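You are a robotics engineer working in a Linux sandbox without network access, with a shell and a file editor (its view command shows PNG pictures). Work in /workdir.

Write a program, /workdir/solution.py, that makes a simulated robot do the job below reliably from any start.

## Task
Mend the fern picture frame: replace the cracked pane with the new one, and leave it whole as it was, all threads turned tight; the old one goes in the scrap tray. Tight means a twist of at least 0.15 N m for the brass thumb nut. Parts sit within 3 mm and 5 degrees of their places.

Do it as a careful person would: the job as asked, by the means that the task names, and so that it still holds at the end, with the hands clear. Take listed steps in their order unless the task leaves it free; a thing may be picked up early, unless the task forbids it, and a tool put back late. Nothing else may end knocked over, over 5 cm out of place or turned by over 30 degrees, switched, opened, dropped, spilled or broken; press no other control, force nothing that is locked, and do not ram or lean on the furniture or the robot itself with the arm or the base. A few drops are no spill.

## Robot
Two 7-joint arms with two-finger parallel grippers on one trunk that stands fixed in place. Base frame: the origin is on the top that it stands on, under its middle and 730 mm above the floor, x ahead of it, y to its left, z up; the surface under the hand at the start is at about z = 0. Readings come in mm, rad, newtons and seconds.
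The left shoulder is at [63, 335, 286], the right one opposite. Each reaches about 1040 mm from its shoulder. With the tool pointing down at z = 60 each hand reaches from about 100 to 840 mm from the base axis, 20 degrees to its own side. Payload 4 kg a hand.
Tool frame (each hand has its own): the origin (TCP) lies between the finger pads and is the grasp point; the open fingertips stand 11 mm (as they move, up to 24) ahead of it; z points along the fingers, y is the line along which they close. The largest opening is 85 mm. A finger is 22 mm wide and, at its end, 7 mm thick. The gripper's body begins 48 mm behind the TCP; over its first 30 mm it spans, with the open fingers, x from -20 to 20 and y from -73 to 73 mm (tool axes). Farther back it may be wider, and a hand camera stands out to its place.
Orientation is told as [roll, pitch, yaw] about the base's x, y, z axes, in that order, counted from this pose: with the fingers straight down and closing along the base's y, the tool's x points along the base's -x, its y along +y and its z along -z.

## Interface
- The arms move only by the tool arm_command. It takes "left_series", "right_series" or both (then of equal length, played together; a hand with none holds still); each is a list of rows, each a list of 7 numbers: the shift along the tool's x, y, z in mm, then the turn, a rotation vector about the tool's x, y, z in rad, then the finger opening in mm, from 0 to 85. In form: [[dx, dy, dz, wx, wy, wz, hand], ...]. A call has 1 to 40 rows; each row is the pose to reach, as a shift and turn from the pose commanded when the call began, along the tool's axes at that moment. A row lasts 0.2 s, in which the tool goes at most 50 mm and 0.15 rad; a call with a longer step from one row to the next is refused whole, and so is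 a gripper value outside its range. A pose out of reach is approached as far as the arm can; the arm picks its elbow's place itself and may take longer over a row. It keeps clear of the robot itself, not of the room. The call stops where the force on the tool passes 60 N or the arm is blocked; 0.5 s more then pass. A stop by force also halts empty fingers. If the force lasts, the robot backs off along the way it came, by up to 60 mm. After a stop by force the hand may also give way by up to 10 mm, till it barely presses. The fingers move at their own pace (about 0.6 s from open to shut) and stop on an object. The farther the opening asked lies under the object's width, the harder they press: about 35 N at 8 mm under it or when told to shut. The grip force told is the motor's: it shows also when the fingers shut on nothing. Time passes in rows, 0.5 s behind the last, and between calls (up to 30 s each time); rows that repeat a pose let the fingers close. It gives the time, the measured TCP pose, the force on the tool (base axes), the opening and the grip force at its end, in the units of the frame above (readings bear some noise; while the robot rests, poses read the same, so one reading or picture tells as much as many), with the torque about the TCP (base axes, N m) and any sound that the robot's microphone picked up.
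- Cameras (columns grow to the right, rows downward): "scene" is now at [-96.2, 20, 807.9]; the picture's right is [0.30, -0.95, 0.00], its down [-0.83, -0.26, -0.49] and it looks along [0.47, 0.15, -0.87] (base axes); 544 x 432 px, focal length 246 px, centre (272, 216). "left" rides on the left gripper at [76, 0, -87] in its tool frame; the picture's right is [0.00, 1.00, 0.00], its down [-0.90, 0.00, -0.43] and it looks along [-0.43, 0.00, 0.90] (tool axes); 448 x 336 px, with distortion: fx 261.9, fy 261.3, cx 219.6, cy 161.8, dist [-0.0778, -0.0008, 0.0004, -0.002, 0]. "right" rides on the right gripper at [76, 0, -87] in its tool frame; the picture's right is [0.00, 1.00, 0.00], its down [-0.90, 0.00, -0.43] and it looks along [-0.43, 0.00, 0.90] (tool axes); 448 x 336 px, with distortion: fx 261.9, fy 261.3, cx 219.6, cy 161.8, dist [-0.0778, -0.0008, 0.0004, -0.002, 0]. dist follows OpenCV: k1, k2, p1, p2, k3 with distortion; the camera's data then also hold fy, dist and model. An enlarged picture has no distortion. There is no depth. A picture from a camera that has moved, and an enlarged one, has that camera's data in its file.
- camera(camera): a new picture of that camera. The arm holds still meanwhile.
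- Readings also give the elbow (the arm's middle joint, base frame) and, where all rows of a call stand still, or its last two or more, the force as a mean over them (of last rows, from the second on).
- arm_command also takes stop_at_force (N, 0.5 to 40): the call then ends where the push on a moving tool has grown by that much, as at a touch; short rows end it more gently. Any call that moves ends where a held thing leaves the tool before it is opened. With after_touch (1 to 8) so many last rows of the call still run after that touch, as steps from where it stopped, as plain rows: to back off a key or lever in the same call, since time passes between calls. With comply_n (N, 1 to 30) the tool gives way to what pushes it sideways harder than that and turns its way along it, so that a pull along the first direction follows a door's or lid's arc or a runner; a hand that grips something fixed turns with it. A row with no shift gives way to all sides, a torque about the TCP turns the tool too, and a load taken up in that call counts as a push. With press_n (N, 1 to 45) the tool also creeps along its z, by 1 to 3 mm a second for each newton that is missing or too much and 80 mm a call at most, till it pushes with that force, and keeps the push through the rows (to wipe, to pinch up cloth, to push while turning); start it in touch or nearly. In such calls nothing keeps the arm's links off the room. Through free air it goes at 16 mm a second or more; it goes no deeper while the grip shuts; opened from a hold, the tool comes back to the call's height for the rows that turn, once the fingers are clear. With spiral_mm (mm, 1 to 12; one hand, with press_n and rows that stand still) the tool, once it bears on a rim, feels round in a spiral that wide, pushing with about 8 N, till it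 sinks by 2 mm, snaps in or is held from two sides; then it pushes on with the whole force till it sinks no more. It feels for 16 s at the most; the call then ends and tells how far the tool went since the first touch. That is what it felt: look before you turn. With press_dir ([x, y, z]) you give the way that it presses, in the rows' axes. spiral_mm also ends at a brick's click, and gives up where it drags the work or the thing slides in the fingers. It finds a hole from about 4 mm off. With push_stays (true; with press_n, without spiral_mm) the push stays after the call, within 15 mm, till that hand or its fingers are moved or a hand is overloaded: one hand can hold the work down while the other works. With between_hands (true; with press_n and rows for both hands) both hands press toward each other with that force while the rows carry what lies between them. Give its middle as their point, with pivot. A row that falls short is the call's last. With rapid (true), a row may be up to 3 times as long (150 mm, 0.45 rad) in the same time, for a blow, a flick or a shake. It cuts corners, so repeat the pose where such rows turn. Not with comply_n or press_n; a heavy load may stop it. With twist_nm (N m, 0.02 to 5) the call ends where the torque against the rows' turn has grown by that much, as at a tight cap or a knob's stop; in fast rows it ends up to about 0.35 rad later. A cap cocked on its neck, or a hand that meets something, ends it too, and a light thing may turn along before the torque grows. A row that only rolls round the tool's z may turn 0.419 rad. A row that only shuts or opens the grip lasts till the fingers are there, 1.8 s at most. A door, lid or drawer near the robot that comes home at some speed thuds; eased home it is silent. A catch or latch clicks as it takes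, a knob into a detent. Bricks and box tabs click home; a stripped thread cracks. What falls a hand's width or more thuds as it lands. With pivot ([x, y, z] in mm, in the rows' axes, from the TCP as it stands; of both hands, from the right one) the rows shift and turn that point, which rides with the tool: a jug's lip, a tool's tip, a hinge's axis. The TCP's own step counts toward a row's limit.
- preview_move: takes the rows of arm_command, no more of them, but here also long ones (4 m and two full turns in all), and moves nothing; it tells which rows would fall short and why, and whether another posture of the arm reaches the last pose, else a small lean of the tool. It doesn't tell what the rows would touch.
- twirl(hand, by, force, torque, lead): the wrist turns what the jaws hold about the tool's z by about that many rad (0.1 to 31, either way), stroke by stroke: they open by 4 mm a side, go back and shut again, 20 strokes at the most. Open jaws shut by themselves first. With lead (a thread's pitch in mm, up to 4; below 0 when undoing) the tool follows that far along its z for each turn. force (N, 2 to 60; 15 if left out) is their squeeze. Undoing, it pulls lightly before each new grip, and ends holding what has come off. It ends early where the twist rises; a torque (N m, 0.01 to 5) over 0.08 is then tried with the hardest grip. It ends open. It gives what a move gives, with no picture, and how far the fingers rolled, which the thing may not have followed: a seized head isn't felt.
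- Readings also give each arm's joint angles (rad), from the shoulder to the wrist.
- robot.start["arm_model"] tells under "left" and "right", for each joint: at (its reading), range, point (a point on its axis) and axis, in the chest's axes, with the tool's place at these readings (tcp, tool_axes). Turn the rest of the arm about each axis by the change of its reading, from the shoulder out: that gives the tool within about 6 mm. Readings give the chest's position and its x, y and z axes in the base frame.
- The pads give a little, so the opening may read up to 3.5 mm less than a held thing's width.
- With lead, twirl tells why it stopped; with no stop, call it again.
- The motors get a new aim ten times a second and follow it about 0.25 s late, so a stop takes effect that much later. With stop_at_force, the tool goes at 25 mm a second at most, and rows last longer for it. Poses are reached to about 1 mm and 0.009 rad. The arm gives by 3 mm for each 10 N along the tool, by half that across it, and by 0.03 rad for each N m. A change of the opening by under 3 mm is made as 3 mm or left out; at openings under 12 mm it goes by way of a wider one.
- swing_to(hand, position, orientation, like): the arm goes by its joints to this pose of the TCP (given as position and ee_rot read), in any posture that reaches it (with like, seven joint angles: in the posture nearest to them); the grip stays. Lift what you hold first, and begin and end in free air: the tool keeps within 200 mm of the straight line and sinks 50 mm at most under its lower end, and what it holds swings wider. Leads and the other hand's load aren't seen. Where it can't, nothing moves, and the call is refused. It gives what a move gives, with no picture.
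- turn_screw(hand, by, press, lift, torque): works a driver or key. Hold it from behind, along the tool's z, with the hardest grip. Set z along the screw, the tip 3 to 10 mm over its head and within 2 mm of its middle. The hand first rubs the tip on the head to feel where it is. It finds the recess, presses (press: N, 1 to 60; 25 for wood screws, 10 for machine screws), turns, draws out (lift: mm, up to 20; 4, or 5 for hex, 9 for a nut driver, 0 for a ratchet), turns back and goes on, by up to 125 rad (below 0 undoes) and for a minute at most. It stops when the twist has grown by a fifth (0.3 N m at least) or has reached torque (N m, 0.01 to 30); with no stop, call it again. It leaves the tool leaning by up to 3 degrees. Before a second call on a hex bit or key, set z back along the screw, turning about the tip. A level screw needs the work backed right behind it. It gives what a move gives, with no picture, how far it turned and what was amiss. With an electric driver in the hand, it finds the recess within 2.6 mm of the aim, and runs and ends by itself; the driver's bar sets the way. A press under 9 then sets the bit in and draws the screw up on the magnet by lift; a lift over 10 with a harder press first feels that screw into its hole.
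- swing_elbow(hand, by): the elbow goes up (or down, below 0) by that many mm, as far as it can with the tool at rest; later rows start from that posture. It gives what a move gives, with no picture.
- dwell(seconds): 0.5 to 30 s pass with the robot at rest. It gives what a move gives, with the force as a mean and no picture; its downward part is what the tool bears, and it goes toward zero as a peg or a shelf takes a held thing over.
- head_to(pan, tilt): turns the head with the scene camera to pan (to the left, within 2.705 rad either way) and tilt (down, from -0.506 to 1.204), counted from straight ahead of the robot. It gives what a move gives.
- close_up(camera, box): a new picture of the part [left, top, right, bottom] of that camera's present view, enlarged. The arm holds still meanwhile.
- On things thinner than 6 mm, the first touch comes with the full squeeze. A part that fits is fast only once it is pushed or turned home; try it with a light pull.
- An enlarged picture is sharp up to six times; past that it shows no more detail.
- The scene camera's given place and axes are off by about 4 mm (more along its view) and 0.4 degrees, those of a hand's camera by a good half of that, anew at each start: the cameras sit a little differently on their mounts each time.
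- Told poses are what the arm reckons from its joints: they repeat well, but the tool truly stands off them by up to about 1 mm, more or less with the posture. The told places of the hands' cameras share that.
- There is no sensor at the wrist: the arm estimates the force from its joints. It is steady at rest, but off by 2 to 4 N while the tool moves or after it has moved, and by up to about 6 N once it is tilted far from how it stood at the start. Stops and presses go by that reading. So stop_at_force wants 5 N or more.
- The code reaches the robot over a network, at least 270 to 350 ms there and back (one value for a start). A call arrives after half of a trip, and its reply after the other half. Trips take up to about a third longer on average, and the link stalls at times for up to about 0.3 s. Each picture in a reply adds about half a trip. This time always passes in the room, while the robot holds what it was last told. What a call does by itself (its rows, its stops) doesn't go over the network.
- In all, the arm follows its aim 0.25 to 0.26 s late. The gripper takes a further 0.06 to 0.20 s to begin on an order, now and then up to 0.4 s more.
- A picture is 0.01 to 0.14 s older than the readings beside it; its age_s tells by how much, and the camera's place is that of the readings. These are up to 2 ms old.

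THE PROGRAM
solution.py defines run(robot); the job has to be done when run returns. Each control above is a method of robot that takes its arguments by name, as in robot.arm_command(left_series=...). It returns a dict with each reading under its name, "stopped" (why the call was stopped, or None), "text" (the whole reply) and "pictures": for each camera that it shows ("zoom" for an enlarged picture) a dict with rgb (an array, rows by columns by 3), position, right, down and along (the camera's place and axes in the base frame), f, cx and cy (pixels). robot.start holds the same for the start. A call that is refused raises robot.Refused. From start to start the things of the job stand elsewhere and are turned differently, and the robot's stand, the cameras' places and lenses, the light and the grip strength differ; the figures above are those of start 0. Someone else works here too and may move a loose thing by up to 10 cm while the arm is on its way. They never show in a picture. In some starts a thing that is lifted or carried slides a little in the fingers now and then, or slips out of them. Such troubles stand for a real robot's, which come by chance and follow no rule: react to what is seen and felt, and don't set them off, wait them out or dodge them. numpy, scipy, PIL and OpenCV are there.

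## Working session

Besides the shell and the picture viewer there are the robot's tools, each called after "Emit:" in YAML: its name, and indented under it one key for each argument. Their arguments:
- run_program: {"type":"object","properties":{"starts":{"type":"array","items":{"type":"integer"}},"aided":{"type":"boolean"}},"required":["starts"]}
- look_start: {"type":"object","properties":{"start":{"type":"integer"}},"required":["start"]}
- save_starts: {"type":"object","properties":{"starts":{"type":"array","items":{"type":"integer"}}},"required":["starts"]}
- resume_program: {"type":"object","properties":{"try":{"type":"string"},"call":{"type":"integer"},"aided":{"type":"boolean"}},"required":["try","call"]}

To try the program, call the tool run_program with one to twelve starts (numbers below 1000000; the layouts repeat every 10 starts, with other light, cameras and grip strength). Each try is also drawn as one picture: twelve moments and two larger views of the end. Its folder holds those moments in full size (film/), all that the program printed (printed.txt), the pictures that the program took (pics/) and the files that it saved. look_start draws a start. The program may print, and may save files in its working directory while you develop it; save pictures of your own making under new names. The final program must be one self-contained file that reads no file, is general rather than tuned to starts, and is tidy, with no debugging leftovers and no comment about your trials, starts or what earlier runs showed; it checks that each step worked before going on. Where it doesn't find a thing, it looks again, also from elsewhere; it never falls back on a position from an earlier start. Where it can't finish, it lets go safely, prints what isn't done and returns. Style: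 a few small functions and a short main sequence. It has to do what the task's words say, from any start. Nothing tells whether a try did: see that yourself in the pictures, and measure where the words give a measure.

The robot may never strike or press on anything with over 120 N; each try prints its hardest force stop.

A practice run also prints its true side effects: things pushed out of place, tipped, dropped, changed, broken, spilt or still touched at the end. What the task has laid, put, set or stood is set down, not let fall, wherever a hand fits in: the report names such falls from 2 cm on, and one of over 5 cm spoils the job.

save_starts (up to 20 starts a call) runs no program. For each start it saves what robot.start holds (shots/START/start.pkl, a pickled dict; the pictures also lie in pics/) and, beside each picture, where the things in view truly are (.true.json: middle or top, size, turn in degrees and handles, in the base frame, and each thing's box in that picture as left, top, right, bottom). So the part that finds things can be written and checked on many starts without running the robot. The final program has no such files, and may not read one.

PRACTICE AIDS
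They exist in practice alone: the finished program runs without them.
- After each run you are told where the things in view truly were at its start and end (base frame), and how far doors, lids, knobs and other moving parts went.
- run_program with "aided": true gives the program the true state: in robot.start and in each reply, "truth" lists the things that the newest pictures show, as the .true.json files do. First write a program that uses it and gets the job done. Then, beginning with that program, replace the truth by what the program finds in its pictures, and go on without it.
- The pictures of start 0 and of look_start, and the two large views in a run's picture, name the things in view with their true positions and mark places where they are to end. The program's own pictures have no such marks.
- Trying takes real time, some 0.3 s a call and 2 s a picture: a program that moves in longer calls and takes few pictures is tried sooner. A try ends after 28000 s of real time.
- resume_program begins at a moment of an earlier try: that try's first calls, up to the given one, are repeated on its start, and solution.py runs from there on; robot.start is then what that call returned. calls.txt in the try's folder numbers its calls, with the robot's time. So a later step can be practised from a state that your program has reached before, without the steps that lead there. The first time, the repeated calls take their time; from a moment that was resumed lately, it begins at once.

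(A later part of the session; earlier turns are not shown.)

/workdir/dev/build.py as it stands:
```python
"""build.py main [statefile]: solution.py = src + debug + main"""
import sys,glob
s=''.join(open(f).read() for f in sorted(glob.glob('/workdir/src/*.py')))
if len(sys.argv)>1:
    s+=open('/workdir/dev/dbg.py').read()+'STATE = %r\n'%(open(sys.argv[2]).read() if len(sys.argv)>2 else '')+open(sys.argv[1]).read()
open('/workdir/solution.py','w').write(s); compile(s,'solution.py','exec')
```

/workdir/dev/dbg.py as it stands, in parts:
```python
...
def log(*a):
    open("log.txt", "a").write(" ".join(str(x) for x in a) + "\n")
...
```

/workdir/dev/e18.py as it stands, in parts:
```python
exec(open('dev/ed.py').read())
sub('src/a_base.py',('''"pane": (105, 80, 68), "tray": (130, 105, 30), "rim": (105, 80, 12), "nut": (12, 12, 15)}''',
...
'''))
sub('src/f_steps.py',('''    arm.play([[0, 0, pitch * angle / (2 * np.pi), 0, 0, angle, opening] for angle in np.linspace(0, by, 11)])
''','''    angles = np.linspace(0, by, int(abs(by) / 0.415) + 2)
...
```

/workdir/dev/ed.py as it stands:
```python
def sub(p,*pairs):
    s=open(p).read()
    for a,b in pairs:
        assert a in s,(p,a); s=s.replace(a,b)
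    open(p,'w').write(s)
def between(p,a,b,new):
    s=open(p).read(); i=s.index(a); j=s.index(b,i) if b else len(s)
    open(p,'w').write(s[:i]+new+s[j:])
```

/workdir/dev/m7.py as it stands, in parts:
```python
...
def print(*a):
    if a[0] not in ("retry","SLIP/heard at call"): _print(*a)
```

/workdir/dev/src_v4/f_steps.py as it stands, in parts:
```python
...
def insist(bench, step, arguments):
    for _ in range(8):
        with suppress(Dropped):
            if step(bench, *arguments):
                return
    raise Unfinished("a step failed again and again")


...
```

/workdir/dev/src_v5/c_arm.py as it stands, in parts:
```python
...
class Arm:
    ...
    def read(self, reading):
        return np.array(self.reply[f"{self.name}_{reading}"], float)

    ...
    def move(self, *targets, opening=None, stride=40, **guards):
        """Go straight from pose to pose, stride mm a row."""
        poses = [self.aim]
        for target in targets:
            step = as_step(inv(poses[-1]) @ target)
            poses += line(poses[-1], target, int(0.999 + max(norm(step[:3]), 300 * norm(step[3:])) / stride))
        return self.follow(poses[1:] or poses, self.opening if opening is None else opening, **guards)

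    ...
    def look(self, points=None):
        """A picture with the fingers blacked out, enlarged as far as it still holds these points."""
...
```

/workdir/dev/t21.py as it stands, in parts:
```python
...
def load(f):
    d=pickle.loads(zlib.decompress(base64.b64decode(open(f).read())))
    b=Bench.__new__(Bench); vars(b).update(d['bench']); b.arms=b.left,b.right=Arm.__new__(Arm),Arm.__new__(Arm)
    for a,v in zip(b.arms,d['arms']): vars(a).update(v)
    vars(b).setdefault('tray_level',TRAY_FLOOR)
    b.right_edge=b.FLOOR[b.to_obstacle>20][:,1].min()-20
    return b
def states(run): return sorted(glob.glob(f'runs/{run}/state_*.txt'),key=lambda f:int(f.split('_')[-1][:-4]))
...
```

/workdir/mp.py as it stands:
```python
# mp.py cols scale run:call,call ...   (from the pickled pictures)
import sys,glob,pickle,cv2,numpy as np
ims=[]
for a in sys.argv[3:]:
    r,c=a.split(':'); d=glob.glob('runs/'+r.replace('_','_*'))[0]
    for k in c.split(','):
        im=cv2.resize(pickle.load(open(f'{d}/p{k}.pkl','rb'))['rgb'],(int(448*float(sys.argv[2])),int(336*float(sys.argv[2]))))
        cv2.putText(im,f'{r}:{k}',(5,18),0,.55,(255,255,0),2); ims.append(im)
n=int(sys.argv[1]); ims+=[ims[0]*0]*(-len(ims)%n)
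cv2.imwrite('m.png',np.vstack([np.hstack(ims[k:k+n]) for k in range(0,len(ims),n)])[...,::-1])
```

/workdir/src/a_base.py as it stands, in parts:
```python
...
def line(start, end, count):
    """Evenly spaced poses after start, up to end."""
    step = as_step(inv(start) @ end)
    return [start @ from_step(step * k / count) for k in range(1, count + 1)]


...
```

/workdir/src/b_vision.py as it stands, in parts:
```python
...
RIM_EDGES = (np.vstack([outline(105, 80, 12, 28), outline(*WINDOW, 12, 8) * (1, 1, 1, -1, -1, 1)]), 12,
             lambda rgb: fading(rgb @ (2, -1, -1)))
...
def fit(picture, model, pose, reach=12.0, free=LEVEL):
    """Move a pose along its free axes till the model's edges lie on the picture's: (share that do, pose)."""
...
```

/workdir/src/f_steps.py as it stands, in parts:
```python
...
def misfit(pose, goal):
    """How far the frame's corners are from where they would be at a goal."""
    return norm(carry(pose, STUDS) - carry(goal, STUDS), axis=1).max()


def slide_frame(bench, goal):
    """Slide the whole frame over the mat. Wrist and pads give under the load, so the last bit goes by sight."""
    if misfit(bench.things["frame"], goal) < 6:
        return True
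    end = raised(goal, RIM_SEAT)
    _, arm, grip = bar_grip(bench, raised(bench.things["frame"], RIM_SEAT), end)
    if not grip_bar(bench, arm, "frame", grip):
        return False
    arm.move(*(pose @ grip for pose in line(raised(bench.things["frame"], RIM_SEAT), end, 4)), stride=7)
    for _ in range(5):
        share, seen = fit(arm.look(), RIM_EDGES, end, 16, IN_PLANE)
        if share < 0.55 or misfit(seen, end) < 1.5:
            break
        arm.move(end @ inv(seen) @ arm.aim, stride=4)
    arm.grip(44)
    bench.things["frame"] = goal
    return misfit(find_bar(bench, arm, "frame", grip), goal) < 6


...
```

View /workdir/runs/021_start82/film.png

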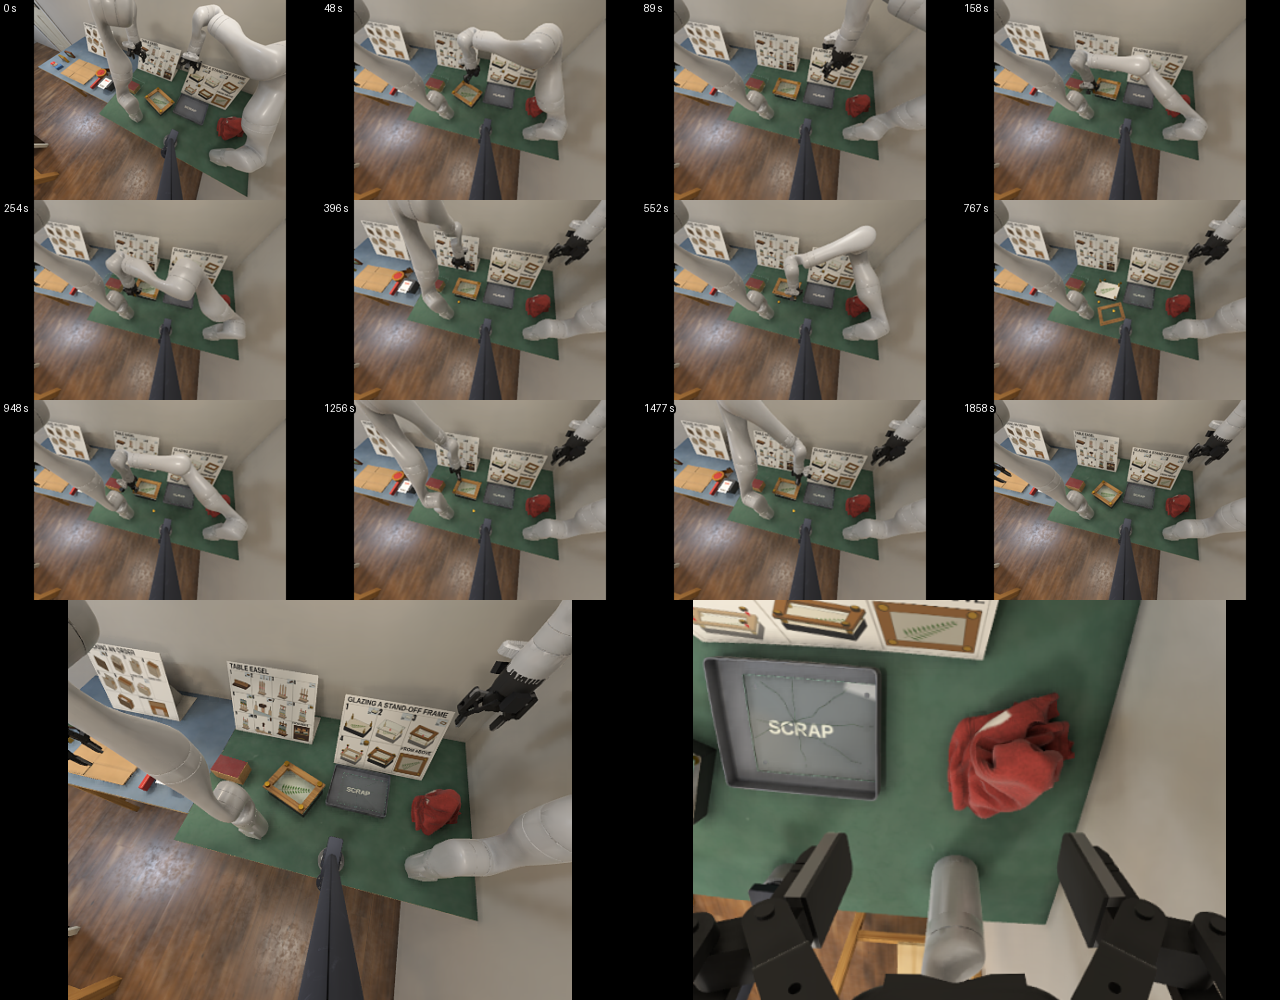

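```bash
cd /workdir && cp -r src dev/src_v6; for s in 82 86; do tail -8 runs/021_start$s/log.txt | cut -c1-200; ls runs/021_start$s/film; done; for s in 85 86 87 89; do echo $s; grep -B3 "=== FAILED" runs/021_start$s/log.txt | cut -c1-130; done
```

```text
443 arm_c r 1 t 1845.3 [312.0,193.4,97.2] [0.6,-6.2,1.4] [-0.02,-0.17,-0.24] 28.1 32.3 [ 1.2  0.8  0.1  1.3 -0.1  1.   0.1]  
444 arm_c r 1 t 1847.4 [311.9,193.4,97.1] [1.8,-1.1,-1.6] [0.1,0.09,0.09] 44.4 0.0 [ 1.2  0.8  0.1  1.3 -0.1  1.   0.1]  
445 arm_c r 4 t 1849.2 [312.7,196.6,160.4] [1.1,-2.7,-4.1] [0.18,0.01,-0.22] 44.4 0.1 [ 1.2  0.8  0.1  1.2 -0.1  1.2  0.1]  
446 arm_c r 1 t 1850.8 [289.3,203.3,191.5] [1.6,-0.5,-2.1] [-0.19,0.1,-0.18] 85.1 0.1 [ 1.2  0.7  0.1  1.2 -0.1  1.3  0.1]  
447 close_up right
   > fit 1.0 [250.61 217.56  70.76   0.     0.    68.39]
448 arm_c r 9 t 1854.1 [271.6,-63.9,399.8] [0.0,-1.3,-0.9] [0.02,-0.24,0.04] 85.1 0.1 [ 1.1  0.1  0.2  1.5 -0.   1.6  0. ]  
449 swing r 0 t 1857.8 [398.8,-298.1,399.4] [-0.3,-2.7,-2.4] [0.11,-0.27,-0.18] 85.1 0.1 [ 0.2  0.1  0.2  1.5 -0.   1.6  0. ]  
00_0s.png
01_48s.png
02_89s.png
03_158s.png
04_254s.png
05_396s.png
06_552s.png
07_767s.png
08_948s.png
09_1256s.png
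10_1477s.png
11_1858s.png
535 arm_c r 1 t 2090.0 [264.3,13.2,97.5] [2.1,-0.2,-1.4] [0.04,0.08,-0.09] 44.4 0.1 [ 0.7  0.6 -0.4  2.   0.3  0.7  0.1]  
536 arm_c r 4 t 2091.7 [268.0,12.9,160.3] [1.7,-1.6,-1.6] [0.38,0.04,-0.03] 44.4 0.0 [ 0.7  0.4 -0.5  1.9  0.2  0.9  0.1]  
537 arm_c r 2 t 2093.4 [236.3,15.7,190.8] [2.1,-0.7,-1.4] [0.22,0.17,-0.04] 85.2 0.0 [ 0.7  0.4 -0.5  1.9  0.2  1.   0.2]  
538 close_up right
   > fit 1.0 [199.07  23.58  71.17   0.     0.    80.18]
539 arm_c r 7 t 2096.1 [320.3,-0.1,295.2] [2.2,-0.5,-0.5] [0.12,0.04,-0.09] 85.2 0.1 [ 0.6  0.3 -0.4  1.6  0.1  1.3 -0.1]  
540 arm_c r 4 t 2097.8 [270.7,-64.4,400.5] [1.5,-1.1,-0.8] [0.22,0.11,-0.06] 85.2 0.1 [ 0.5  0.1 -0.4  1.5  0.   1.6 -0. ]  
541 swing r 0 t 2100.2 [398.3,-298.7,400.3] [1.2,-1.5,-2.3] [0.21,0.08,0.14] 85.2 0.1 [0.1 0.1 0.  1.5 0.  1.6 0. ]  
00_0s.png
01_49s.png
02_108s.png
03_183s.png
04_296s.png
05_464s.png
06_645s.png
07_849s.png
08_1091s.png
09_1342s.png
10_1678s.png
11_2100s.png
85
366 arm_c r 27 stop_at_force=12 t 1391.2 [421.9,109.9,27.1] [-1.3,0.0,-0.5] [-0.01,-0.28,0.05] 35.7 0.1 [ 1.   0.9  0.2  1.4 -0.2 
367 arm_c r 1 t 1392.7 [422.0,109.9,27.1] [-1.2,0.3,-0.4] [-0.02,-0.28,0.04] 22.5 41.8 [ 1.   0.9  0.2  1.4 -0.2  0.9 -1. ]  
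368 arm_c r 7 t 1394.4 [422.1,109.6,107.4] [-0.4,0.7,-1.4] [-0.15,-0.16,0.05] 11.7 0.0 [ 1.   0.8  0.2  1.3 -0.2  1.  -1. ] stoppe
=== FAILED put_on_nut 2
86
340 arm_c r 1 t 1151.0 [230.3,170.9,27.1] [2.4,-2.9,-0.7] [0.48,0.15,0.0] 11.6 0.1 [ 1.4  0.8  0.2  1.6 -0.2  0.8  0.6]  
341 arm_c r 1 t 1152.5 [230.3,170.8,27.0] [2.3,-2.9,-0.9] [0.48,0.14,-0.01] 25.6 0.0 [ 1.4  0.8  0.2  1.6 -0.2  0.8  0.6]  
342 arm_c r 9 stop_at_force=15 t 1155.2 [230.3,171.2,72.3] [1.8,-0.8,-1.9] [0.04,0.13,-0.02] 25.6 0.1 [ 1.4  0.8  0.2  1.5 -0.2  0
=== FAILED put_on_nut 1
--
419 arm_c r 27 stop_at_force=12 t 1646.3 [358.5,-88.3,27.7] [2.7,-2.0,-1.8] [0.45,0.23,0.1] 36.4 0.1 [ 0.6  0.7 -0.2  2.1  0.2  0.
420 arm_c r 1 t 1647.8 [358.3,-88.6,27.6] [2.7,-2.0,-1.5] [0.44,0.24,0.09] 22.8 36.0 [ 0.6  0.7 -0.2  2.1  0.2  0.4  1. ]  
421 arm_c r 7 t 1649.8 [357.9,-88.1,151.7] [2.2,-1.1,-2.4] [0.22,0.23,-0.07] 11.6 0.2 [ 0.5  0.4 -0.2  1.9  0.1  0.8  1.1] stopped
=== FAILED put_on_nut 3
--
445 arm_c r 4 t 1723.0 [391.2,154.9,47.0] [1.5,-2.1,-0.8] [0.33,-0.1,0.11] 22.0 33.0 [ 1.2  1.4 -0.2  0.6  0.8  1.8  0.8]  
446 arm_c r 8 stop_at_force=9 t 1725.4 [402.4,136.7,26.1] [2.2,-2.1,-0.3] [0.41,0.01,0.07] 22.0 33.0 [ 1.2  1.4 -0.2  0.7  0.8  1.
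447 arm_c r 1 t 1726.8 [402.2,136.7,25.9] [2.2,-2.2,0.0] [0.41,0.0,0.08] 34.4 0.1 [ 1.2  1.4 -0.2  0.7  0.8  1.7  0.7]  
=== FAILED put_on_nut 3
--
487 arm_c r 4 t 1838.6 [391.5,154.6,47.7] [1.7,-3.0,-0.4] [0.42,-0.1,0.25] 22.0 32.4 [1.3 1.4 0.  0.6 0.6 1.8 0.8]  
488 arm_c r 8 stop_at_force=9 t 1841.0 [402.8,136.3,26.7] [0.9,-1.4,0.2] [0.23,-0.18,0.26] 22.0 32.1 [1.2 1.3 0.  0.7 0.6 1.7 0.8]
489 arm_c r 1 t 1842.3 [402.9,136.2,26.6] [0.9,-1.5,0.7] [0.23,-0.19,0.27] 34.0 0.0 [1.2 1.3 0.  0.7 0.6 1.7 0.8]  
=== FAILED put_on_nut 3
87
   > fit 0.39 [315.43 306.06  70.07   0.     0.    77.21]
   > spot oak 0.9585241 [300. 308.   0.   0.   0.  78.]
   > fit 0.98 [298.99 309.73  70.38   0.     0.    77.23]
=== FAILED slide_frame
=== FAILED make_room
89
306 arm_c l 1 t 879.7 [370.2,130.2,27.0] [0.2,0.3,0.1] [-0.05,-0.05,0.3] 11.5 0.1 [ 0.6  0.6 -0.   2.1  0.   0.4 -0. ]  
307 arm_c l 1 t 881.1 [370.2,130.2,26.9] [0.2,0.2,0.1] [-0.05,-0.07,0.28] 25.7 0.1 [ 0.6  0.6 -0.   2.1  0.   0.4 -0. ]  
308 arm_c l 9 stop_at_force=15 t 883.7 [371.1,129.5,72.2] [1.3,0.6,-0.2] [-0.05,0.23,0.0] 25.7 0.1 [ 0.6  0.5 -0.   2.1  0.   0.5 
=== FAILED put_on_nut 0
```

```bash
cd /workdir && ./lq 021_87 20 50 150; echo; ./lq 021_89 301 320 130; echo; ./lq 021_86 335 356 130 | grep -v "arm_c\|swing"
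```

```text
20 r 16 t 47.1 [227.9,276.5,190.7] [0.7,0.4,-1.0] [-0.05,0.07,0.1] 85.1 0.0 
 > fit 1.0 [231.57 274.39 73.84 0. 0. 111.9 ]
22 swing r 0 by=400 t 48.9 [228.4,276.2,191.2] [0.5,-0.4,-3.2] [0.18,0.11,0.08] 85.1 0.0 ['right hand out of reach, approached as far as the arm can: 
23 r 16 t 53.7 [320.0,180.4,190.3] [0.1,1.4,-0.4] [-0.3,0.16,-0.08] 85.1 0.0 
24 r 16 t 57.8 [227.9,276.6,190.7] [0.5,-2.1,-0.1] [0.31,0.24,-0.04] 85.1 0.1 
 > fit 0.93 [230.89 280.26 74.17 0. 0. 111.9 ]
 > rim_place [120. 175. 0. 0. 0. 41.8]
 > work_place [321.24 307.32 0. 0. 0. 71.8 ]
=== step make_room
=== step slide_frame
26 swing r 0 by=400 t 62.1 [227.9,276.6,191.0] [0.3,-0.7,-1.0] [0.03,0.19,-0.06] 85.1 0.0 ['right hand out of reach, approached as far as the arm can:
27 r 16 t 66.1 [319.7,179.9,190.5] [0.0,0.3,-0.1] [-0.05,0.06,0.03] 85.1 0.0 
28 r 21 t 71.1 [251.4,227.0,190.4] [0.8,-0.6,0.5] [-0.02,0.21,-0.02] 85.1 0.0 
 > fit 0.99 [231. 276.86 70.4 0. 0. 111.88]
30 r 1 t 73.0 [251.3,227.0,190.7] [-0.2,-0.1,-0.4] [-0.03,0.09,0.01] 44.8 0.0 
31 r 21 sf=12 t 78.0 [265.6,192.0,96.8] [1.1,0.4,1.0] [-0.02,0.19,0.1] 44.8 0.1 
32 r 1 t 79.4 [265.0,192.5,96.4] [0.3,2.0,0.5] [-0.15,0.11,-0.17] 28.2 36.9 
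33 r 32 t 86.7 [286.5,219.4,95.9] [-6.4,-4.5,0.1] [-0.03,0.23,1.13] 29.1 38.6 
 > fit 0.18 [312.77 308.19 71. 0. 0. 78.89]
35 r 1 t 88.8 [286.9,219.2,95.9] [-0.7,0.0,-0.8] [-0.15,-0.12,-0.04] 44.2 0.0 
36 r 4 t 90.4 [292.2,221.1,160.3] [0.4,1.9,-0.6] [-0.3,0.17,-0.04] 44.2 0.1 
37 swing r 0 by=400 t 92.2 [292.4,220.8,159.7] [-0.1,-0.9,-0.1] [0.15,-0.02,0.06] 44.2 0.1 ['right hand out of reach, approached as far as the arm can
38 r 2 t 93.9 [304.3,255.7,191.0] [1.9,-0.7,-1.7] [0.18,0.37,-0.12] 85.1 0.0 
 > fit 0.39 [315.43 306.06 70.07 0. 0. 77.21]
 > spot oak 0.9585241 [300. 308. 0. 0. 0. 78.]
 > fit 0.98 [298.99 309.73 70.38 0. 0. 77.23]
=== FAILED slide_frame
=== FAILED make_room
=== step make_room
=== step slide_frame
40 r 15 t 98.6 [320.3,180.2,191.0] [-0.8,0.0,-0.5] [-0.1,-0.08,0.06] 85.1 0.2 
41 r 5 t 100.6 [259.9,318.7,191.1] [-0.8,0.1,0.6] [-0.05,-0.05,-0.06] 85.1 0.1 
 > fit 1.0 [299.19 309.99 71.3 0. 0. 77.21]
43 r 1 t 102.5 [260.4,318.5,191.0] [0.2,-0.4,0.4] [-0.02,0.05,-0.07] 43.5 0.1 
44 r 20 sf=12 t 107.3 [235.0,324.8,96.7] [0.2,0.0,0.9] [0.01,0.02,0.25] 43.5 0.0 
45 r 1 t 108.5 [234.8,324.9,97.0] [-1.4,-0.1,2.1] [-0.23,-0.08,0.29] 28.2 37.0 
46 r 8 t 110.9 [252.9,329.1,96.9] [-8.5,-1.1,0.3] [0.06,-0.21,0.13] 28.2 37.2 
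 > fit 0.94 [315.97 310.1 71. 0. 0. 72.09]
48 r 2 t 112.6 [260.3,326.6,97.2] [-3.1,2.7,-0.8] [-0.11,0.18,0.44] 28.2 37.6 
 > fit 0.94 [323.31 306.88 71. 0. 0. 71.53]
50 r 1 t 114.1 [260.3,326.6,97.2] [-0.2,3.3,-0.7] [-0.23,0.63,0.31] 28.2 37.4 

301 l 7 t 868.8 [370.4,129.4,159.6] [-0.6,0.8,-0.1] [-0.25,-0.21,0.3] 85.2 0.1 
 > loose_nuts [array([370.8 , 129.91, 0. ])]
303 l 1 t 870.5 [370.7,129.6,160.2] [-0.7,1.1,-1.3] [-0.29,-0.2,0.27] 85.2 0.0 
304 l 1 t 872.1 [370.7,129.6,160.1] [-0.7,1.1,-1.4] [-0.3,-0.22,0.26] 35.5 0.1 
305 l 27 sf=12 t 878.3 [370.0,130.3,26.6] [0.0,0.3,0.3] [-0.06,-0.08,0.3] 35.5 0.1 
306 l 1 t 879.7 [370.2,130.2,27.0] [0.2,0.3,0.1] [-0.05,-0.05,0.3] 11.5 0.1 
307 l 1 t 881.1 [370.2,130.2,26.9] [0.2,0.2,0.1] [-0.05,-0.07,0.28] 25.7 0.1 
308 l 9 sf=15 t 883.7 [371.1,129.5,72.2] [1.3,0.6,-0.2] [-0.05,0.23,0.0] 25.7 0.1 
=== FAILED put_on_nut 0
=== step put_on_nut 0
309 l 5 t 885.6 [370.5,130.2,160.1] [-0.3,-0.8,-2.2] [-0.01,-0.03,0.16] 25.7 0.0 
310 l 1 t 887.2 [370.6,130.1,160.0] [-0.8,-0.7,-1.7] [-0.04,-0.08,0.17] 85.2 0.0 
 > loose_nuts []
312 l 7 t 889.9 [345.4,145.9,400.3] [-0.8,0.1,-0.6] [-0.04,-0.09,0.11] 85.2 0.1 
313 swing l 0 t 896.3 [59.8,669.9,400.1] [-0.3,1.4,-1.0] [-0.12,-0.27,0.3] 85.2 0.0 
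314 camera scene
 > loose_nuts [array([433.43, 132.26, 0. ])]
316 swing l 0 t 904.0 [360.3,170.0,399.4] [0.2,0.3,-0.4] [-0.21,0.02,0.07] 85.2 0.1 
317 l 7 t 906.2 [432.9,132.5,159.7] [-0.4,-0.6,-1.2] [-0.31,-0.06,0.16] 85.2 0.1 
 > loose_nuts [array([444.47, 128.63, 0. ])]
319 l 3 t 908.2 [444.5,128.7,160.4] [-1.7,0.1,-1.2] [-0.11,-0.24,0.23] 85.2 0.0 
 > loose_nuts [array([444.53, 128.45, 0. ])]

335 r 6 t 1140.2 [229.2,171.1,160.3] [1.8,-1.3,-0.5] [0.28,0.02,-0.06] 85.2 0.0 
 > loose_nuts [array([229.83, 171.63, 0. ])]
337 r 1 t 1141.9 [230.0,171.1,160.2] [2.5,-1.6,-0.5] [0.31,0.08,-0.06] 85.2 0.0 
338 r 1 t 1143.3 [230.0,171.0,160.2] [2.3,-1.7,-0.4] [0.32,0.05,-0.06] 35.6 0.0 
339 r 27 sf=12 t 1149.6 [230.3,170.8,27.0] [2.3,-2.8,-1.0] [0.46,0.14,0.0] 35.6 0.3 
340 r 1 t 1151.0 [230.3,170.9,27.1] [2.4,-2.9,-0.7] [0.48,0.15,0.0] 11.6 0.1 
341 r 1 t 1152.5 [230.3,170.8,27.0] [2.3,-2.9,-0.9] [0.48,0.14,-0.01] 25.6 0.0 
342 r 9 sf=15 t 1155.2 [230.3,171.2,72.3] [1.8,-0.8,-1.9] [0.04,0.13,-0.02] 25.6 0.1 
=== FAILED put_on_nut 1
=== step put_on_nut 1
343 r 5 t 1157.0 [229.8,171.2,160.9] [2.5,-1.9,-1.7] [0.29,0.15,-0.08] 25.6 0.0 
344 r 1 t 1158.5 [230.1,171.3,160.2] [2.7,-1.8,-1.8] [0.28,0.17,-0.08] 85.2 0.0 
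 > loose_nuts []
346 r 8 t 1161.5 [320.1,53.3,280.6] [2.4,-1.0,-1.5] [0.11,0.2,-0.07] 85.2 0.1 
347 r 5 t 1163.5 [270.5,-64.4,400.6] [2.0,-0.5,-1.1] [0.08,0.03,-0.15] 85.2 0.0 
349 camera scene
 > loose_nuts [array([314.29, 198.29, 0. ]), array([187.83, -90.37, 0. ]), array([486.2 , 80.29, 0. ])]
352 r 9 t 1175.6 [315.0,197.7,160.8] [1.5,-2.3,-1.0] [0.3,0.12,-0.03] 85.2 0.1 
 > loose_nuts [array([320.14, 198.44, 0. ])]
354 r 1 t 1177.3 [320.1,198.0,160.3] [1.4,-1.2,-0.9] [0.07,0.17,0.05] 85.2 0.0 
355 r 1 t 1179.5 [320.1,197.8,159.8] [1.8,-1.6,-1.0] [0.13,0.19,0.07] 35.6 0.1 
356 r 27 sf=12 t 1185.7 [320.4,197.8,26.3] [2.4,-0.2,-0.9] [0.09,0.16,0.1] 35.6 0.2 
```

```bash
cd /workdir && for s in 80 81 82 83 84 85 86 87 88 89; do echo "== $s"; grep -m1 -B14 "> rim_place" runs/021_start$s/log.txt | grep "> fit" | tail -2 | cut -c1-70;  tac runs/021_start$s/log.txt | sed '/=== step slide_frame/q' | tac | grep "> fit" | sed -E 's/ +/ /g; s/0\. 0\. //; s/> fit//' | tr '\n' ';'; echo; grep "twirl" runs/021_start$s/log.txt | grep "torque asked" | grep -o "torque=[0-9.]*" | tr '\n' ' '; echo; done; python mp.py 2 1.3 021_86:538 021_82:447; grep "step scrap_old" -A8 runs/021_start87/log.txt | grep -m1 "> fit"; grep twirl runs/021_start86/log.txt | tail -2 | cut -c1-600
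```

```text
== 80
   > fit 0.99 [326.88 171.1   73.43   0.     0.    69.17]
   > fit 0.99 [333.88 172.09  73.54   0.     0.    69.18]
  0.99 [331.24 169.23 70.71 78.53];  0.91 [331.64 173.81 71. 71.04];  0.91 [331.63 173.52 71. 70.66];  0.93 [331.25 173.31 71. 70.11];  0.94 [330.55 172.72 71. 69.19];  0.99 [330.48 172.38 70.66 69.44];
torque=0.25 torque=0.25 torque=0.25 torque=0.25 torque=0.25 torque=0.25 torque=0.25 torque=0.25 
== 81
   > fit 0.99 [292.37 215.26  71.88   0.     0.    62.92]
   > fit 0.87 [290.54 219.27  71.76   0.     0.    62.96]
  0.99 [310.02 211.16 71. 93.43];  0.98 [292.11 219.64 71. 65.86];  0.99 [291.92 219.14 71. 64.5 ];  0.99 [292.14 219.03 71. 64.04];  0.98 [292.51 218.26 71. 63.14];  0.99 [292.37 217.95 71. 62.91];  1.0 [292.39 217.1 71.07 62.66];
torque=0.25 torque=0.2 torque=0.25 torque=0.25 torque=0.25 torque=0.25 torque=0.25 torque=0.25 
== 82
   > fit 0.98 [252.26 217.94  67.25   0.     0.    68.69]
   > fit 0.99 [252.74 217.36  67.27   0.     0.    68.7 ]
  1.0 [298.78 231.08 70.7 87.45];  0.87 [257.68 217.12 71. 68.93];  0.87 [253.79 216.84 71. 68.62];  0.87 [250.7 217.39 71. 68.68];  0.87 [250.65 217.33 71. 68.68];  0.87 [250.59 217.34 71. 68.63];  1.0 [250.61 217.56 70.76 68.39];
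torque=0.25 torque=0.25 torque=0.25 torque=0.25 torque=0.25 torque=0.25 torque=0.25 torque=0.25 
== 83
   > fit 0.99 [329.98 184.23  73.79   0.     0.   114.23]
   > fit 0.99 [331.25 186.01  73.91   0.     0.   114.26]
  1.0 [298.93 168.42 70.99 93.23];  0.9 [330.61 180.22 71. 112.86];  0.91 [331.18 180.83 71. 113.25];  0.9 [331.99 182.65 71. 113.65];  0.91 [333.03 188.34 71. 115.01];  0.92 [333.02 188.34 71. 115.02];  1.0 [333.17 188.39 71.25 114.8 ];
torque=0.25 torque=0.25 torque=0.25 torque=0.25 torque=0.25 torque=0.25 torque=0.25 torque=0.2 
== 84
   > fit 0.99 [200.12 170.8   71.83   0.     0.    76.32]
   > fit 0.92 [198.   172.25  72.19   0.     0.    76.36]
  0.99 [286.73 172.16 71.22 96.72];  0.82 [204.16 169.92 71. 76.23];  0.83 [198.82 171.62 71. 76.23];  1.0 [198.3 171.46 71.24 76.56];
torque=0.25 torque=0.25 torque=0.25 torque=0.25 torque=0.25 torque=0.25 torque=0.25 torque=0.25 
== 85
   > fit 1.0 [189.85 193.21  72.31   0.     0.    91.62]
   > fit 1.0 [193.82 192.85  72.25   0.     0.    91.64]
  1.0 [299.37 193.4 71.1 91.82];  0.8 [198.55 193.26 71. 91.18];  0.81 [189.95 193.29 71. 91.71];  0.81 [189.82 193.2 71. 91.62];  0.81 [189.82 193.16 71. 91.75];  0.82 [190.03 193.25 71. 91.79];  1.0 [189.71 193.41 70.97 91.86];
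torque=0.25 torque=0.25 torque=0.25 torque=0.25 torque=0.25 torque=0.25 torque=0.25 torque=0.25 
== 86
   > fit 1.0 [196.72  21.96  69.79   0.     0.    81.27]
   > fit 0.87 [196.93  20.71  69.93   0.     0.    81.32]
  0.99 [228.64 21.89 70.71 100.08];  0.85 [200.2 16.61 71. 83.24];  0.86 [197.13 17.63 71. 81.73];  0.86 [193.67 22.98 71. 81.26];  0.86 [193.61 23.06 71. 81.2 ];  0.86 [193.79 23.32 71. 80.97];  1.0 [199.07 23.58 71.17 80.18];
torque=0.25 torque=0.25 torque=0.25 torque=0.25 torque=0.25 torque=0.25 torque=0.25 torque=0.25 
== 87
   > fit 1.0 [231.57 274.39  73.84   0.     0.   111.9 ]
   > fit 0.93 [230.89 280.26  74.17   0.     0.   111.9 ]
  1.0 [321.63 300.04 71.53 71.88];  0.79 [236.77 280.79 71. 110.57];  0.8 [230.99 276.98 71. 112.23];  1.0 [230.81 276.13 71. 112.11];
torque=0.25 torque=0.25 torque=0.25 torque=0.25 torque=0.25 torque=0.25 torque=0.25 torque=0.25 
== 88
   > fit 0.99 [281.57 268.93  72.57   0.     0.    60.86]
   > fit 1.0 [278.1  262.05  72.76   0.     0.    60.86]
  1.0 [308.99 246.52 72.21 99.13];  0.87 [280.58 266.59 71. 63.61];  0.87 [279.13 267.1 71. 61.92];  0.86 [279.39 267.24 71. 61.55];  0.86 [280.41 266.55 71. 60.47];  0.86 [280.47 266.39 71. 60.46];  1.0 [280.44 265.51 71.34 59.68];
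torque=0.25 torque=0.25 torque=0.25 torque=0.25 torque=0.25 torque=0.25 torque=0.25 torque=0.25 
== 89
   > fit 1.0 [184.82 -13.72  68.92   0.     0.    75.31]
   > fit 1.0 [179.49 -12.84  68.86   0.     0.    75.26]
  1.0 [215.23 -30.05 70.87 82.87];  0.88 [186.14 -15.02 71. 76.22];  0.88 [181.94 -13.17 71. 75.34];  1.0 [181.54 -13.57 70.69 75.02];
torque=0.25 torque=0.25 torque=0.25 torque=0.25 torque=0.25 torque=0.25 torque=0.25 torque=0.25 
   > fit 1.0 [305.8  -23.67   1.54   0.     0.   109.73]
513 twirl r 0 by=8 force=25 torque=0.25 lead=1.0 t 2039.7 [182.0,-75.0,108.6] [0.9,-2.3,-0.9] [0.36,-0.01,0.01] 34.0 0.0 [ 0.6  0.4 -0.7  2.3  0.4  0.6 -1.9] the twist at the wrist rose to the torque asked for ['fingers rolled: 3.63', 'strokes: 3', 'stopped: the twist at the wrist rose to the torque asked for']
515 twirl r 0 by=4 force=25 torque=0.25 lead=1.0 t 2057.9 [181.0,-75.9,108.9] [1.8,-1.1,-1.7] [0.09,0.08,-0.01] 34.0 0.2 [ 0.2  1.  -1.6  2.3  1.1  1.2 -0.5] the twist at the wrist rose to the torque asked for ['fingers rolled: 1.03', 'strokes: 2', 'stopped: the twist at the wrist rose to the torque asked for']
```

View /workdir/m.png

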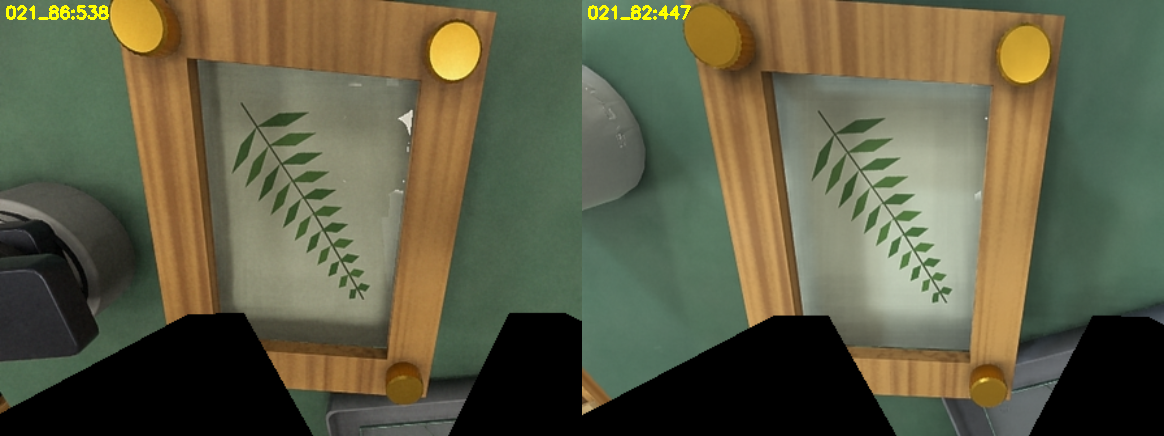

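```bash
cd /workdir && head -5 runs/021_start86/calls.txt | cut -c1-200; J=1 ./lq 021_86 497 520 140 | grep -v "^ >"; cat > dev/t43.py <<'E'
exec(open('dev/t21.py').read().split("if __name__")[0])
import re
for r in sorted(glob.glob(sys.argv[1])):
    b=load(states(r[5:])[0]); out=[]
    for side,h in ((-1,'r'),(1,'l')):
        E=[]
        for l in open(r+'/log.txt'):
            m=re.match(r'(\d+) (\S+) %s .*?\] \S+ \S+ \[([^\]]*)\]'%h,l) 
            m=re.match(r'(\d+) (\S+) %s .* \[([-\d. ]{20,})\]'%h,l)
            if m:
                q=np.array(m.group(3).split(),float); hd=-side*q[0]
                E.append((int(m.group(1)),60+421*np.sin(q[1])*np.cos(hd),330*side+421*np.sin(q[1])*np.sin(hd),286+421*np.cos(q[1]),abs(q[1]*q[2])))
        E=np.array(E); out+=[h,E[(side*E[:,2]).argmax()][[0,2]].round(),E[E[:,4].argmax()].round(1)]
    print(r[-2:],b.right_edge,*out)
E
python dev/t43.py 'runs/021*'
```

```text
1 7.9 s swing_to
2 16.2 s swing_to
3 17.6 s head_to
4 18.0 s camera
5 24.1 s swing_to
497 r 7 t 1861.7 [412.2,121.8,159.3] [0.7,-1.6,-1.8] [0.31,-0.09,-0.01] 22.4 34.5 [ 0.7 0.8 -0.3 1.2 0.2 1.2 1. ] 
498 r 13 t 1865.1 [320.5,23.7,160.1] [0.4,-1.2,-1.1] [0.14,-0.15,0.04] 22.4 34.4 [ 0.9 0.5 -0. 1.8 0. 0.9 -0. ] 
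499 r 21 t 1870.1 [179.9,-75.1,190.5] [1.9,-1.3,-1.1] [0.1,0.15,0.03] 22.4 34.5 [ 0.4 0.2 -0.8 2.2 0.2 0.9 1.9] 
501 r 2 t 1871.9 [181.6,-74.1,125.7] [1.6,-1.3,-0.9] [0.23,0.11,0.05] 22.4 34.9 [ 0.6 0.3 -0.7 2.3 0.4 0.6 1.7] 
502 r 8 sf=9 t 1874.5 [181.5,-74.5,115.7] [1.5,-0.8,-0.8] [0.28,0.16,0.12] 22.0 34.0 [ 0.6 0.4 -0.7 2.3 0.4 0.6 1.6] stopped in row 8 (right
503 r 11 t 1878.6 [181.2,-74.5,115.3] [-0.5,-2.8,-1.7] [0.08,0.1,0.16] 22.0 33.5 [ 2.1 0.7 1.5 2.3 -0.9 1. -1. ] 
504 r 3 t 1880.0 [182.0,-74.1,118.3] [3.5,1.9,-10.9] [0.1,0.18,0.07] 22.0 33.7 [ 2.1 0.7 1.5 2.3 -0.9 1. -1. ] 
505 r 1 t 1881.0 [181.6,-75.2,115.5] [-0.4,-3.9,-0.2] [0.21,0.0,0.07] 22.0 33.4 [ 2.1 0.7 1.5 2.3 -0.9 1. -1. ] 
506 r 1 t 1882.3 [181.7,-75.1,115.6] [1.8,-0.7,-1.4] [0.14,0.06,0.04] 34.0 0.0 [ 2.1 0.7 1.5 2.3 -0.9 1. -1. ] 
507 r 1 t 1883.3 [181.7,-75.2,115.5] [1.8,-0.8,-1.6] [0.16,0.06,0.04] 34.0 0.1 [ 2.1 0.7 1.5 2.3 -0.9 1. -1. ] 
508 r 10 t 1886.9 [182.4,-75.1,114.9] [2.2,-0.2,-1.0] [0.01,0.09,0.08] 34.0 0.1 [ 0.3 0.5 -1.1 2.3 0.7 0.7 0.6] 
509 twirl r 0 by=15 force=25 torque=0.25 lead=1.0 t 1950.8 [182.0,-75.3,112.4] [2.3,-1.1,-1.7] [0.26,0.16,0.03] 34.8 0.2 [ 1.3 0.3 0.2 2.3 -
510 r 7 t 1954.2 [181.5,-75.9,112.6] [2.5,-1.0,-1.1] [0.21,0.29,-0.01] 34.8 0.1 [ 0.2 0.9 -1.5 2.3 1.1 1.2 0.2] 
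511 twirl r 0 by=15 force=25 torque=0.25 lead=1.0 t 2018.1 [181.9,-75.6,108.9] [1.9,-0.6,-0.5] [0.09,0.09,0.02] 34.8 0.0 [ 1.3 0.3 0.2 2.3 -
512 r 7 t 2020.9 [182.8,-74.6,110.0] [2.2,-1.3,-0.6] [0.27,0.27,0.08] 34.8 0.0 [ 0.2 0.9 -1.5 2.3 1.1 1.2 0.2] 
513 twirl r 0 by=8 force=25 torque=0.25 lead=1.0 t 2039.7 [182.0,-75.0,108.6] [0.9,-2.3,-0.9] [0.36,-0.01,0.01] 34.0 0.0 [ 0.6 0.4 -0.7 2.3 
514 r 8 t 2042.9 [183.0,-75.2,109.2] [1.3,-0.8,-1.1] [0.04,0.08,0.05] 34.0 0.2 [ 0.2 1.2 -1.7 2.3 1.1 1.4 0. ] 
515 twirl r 0 by=4 force=25 torque=0.25 lead=1.0 t 2057.9 [181.0,-75.9,108.9] [1.8,-1.1,-1.7] [0.09,0.08,-0.01] 34.0 0.2 [ 0.2 1. -1.6 2.3 1
=== step slide_frame
516 r 3 t 2059.3 [180.8,-75.8,160.1] [2.2,-0.9,-1.9] [0.07,0.11,0.03] 34.0 0.1 [ 0.2 0.9 -1.7 2.2 0.9 1.3 -0.4] 
517 swing r 0 by=400 t 2062.5 [181.1,-75.3,159.9] [1.6,-1.7,-0.1] [0.27,-0.04,0.06] 34.0 0.0 [ 0.6 0.2 -0.7 2.2 0.2 0.8 0.5] ['right hand ou
518 r 10 t 2065.3 [319.7,0.5,159.6] [1.3,-0.6,-1.5] [0.16,0.1,0.06] 85.2 0.0 [ 0.7 0.5 -0.3 1.8 0.2 0.9 -0.2] 
519 r 8 t 2067.8 [267.4,30.1,191.3] [2.1,-1.5,-0.8] [0.25,0.18,-0.11] 85.2 0.1 [ 0.6 0.4 -0.6 1.8 0.3 1. 0.5] 
80 -544.0 r [  45. -326.] [ 64.  303.9 -22.6 438.6   1.3] l [  1. 372.] [ 53.  142.  313.4 698.6   0.1]
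81 -548.0 r [ 248. -330.] [ 444.   404.4 -141.9  438.6    1.7] l [373. 584.] [124.  209.6  36.1 547.7   1.5]
82 -552.0 r [  96. -326.] [ 176.   383.9 -108.4  438.6    1.7] l [354. 588.] [121.  238.2  52.5 547.7   1.5]
83 -548.0 r [   2. -326.] [ 390.   418.4 -219.1  477.     1.4] l [215. 423.] [215.  278.9 422.6 633.5   0.1]
84 -548.0 r [ 270. -330.] [317.  303.9 -22.6 438.6   1.4] l [ 51. 372.] [381.   85.1 -23.4 513.5   1.5]
85 -556.0 r [   2. -326.] [ 427.   389.3 -150.1  477.     1.5] l [251. 372.] [ 54.  101.8 325.8 704.9   0. ]
86 -620.0 r [ 229. -408.] [ 514.   444.6 -252.   438.6    2. ] l [412. 372.] [395.  398.4 225.3 513.5   1.3]
87 -444.0 r [  62. -326.] [183.  321.4 -60.8 477.    1.2] l [ 83. 648.] [397.  370.9 499.8 513.5   1.6]
88 -444.0 r [  99. -326.] [ 421.   383.9 -108.4  438.6    1.7] l [351. 608.] [106.  265.   71.7 547.7   1.4]
89 -620.0 r [ 223. -450.] [ 127.   412.5 -365.4  513.5    1.6] l [ 10. 372.] [331.  398.4 225.3 513.5   1.6]
```

```bash
cd /workdir && cat > dev/e19.py <<'E'
exec(open('dev/ed.py').read())
sub('src/f_steps.py',('''    if misfit(bench.things["frame"], goal) < 6:''','''    if misfit(bench.things["frame"], goal) < 3:'''),
('''    for _ in range(5):
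        share, seen = fit(arm.look(), RIM_EDGES''','''    for _ in range(8):
        share, seen = fit(arm.look(), RIM_EDGES'''),
('''        arm.move(end @ inv(seen) @ arm.aim, stride=4)''','''        arm.move(line(arm.aim, end @ inv(seen) @ arm.aim, 3)[1], stride=4)'''),
('''"frame", grip), goal) < 6''','''"frame", grip), goal) < 3'''))
E
python dev/e19.py && python dev/build.py dev/m7.py
```

```text
(no output)
```

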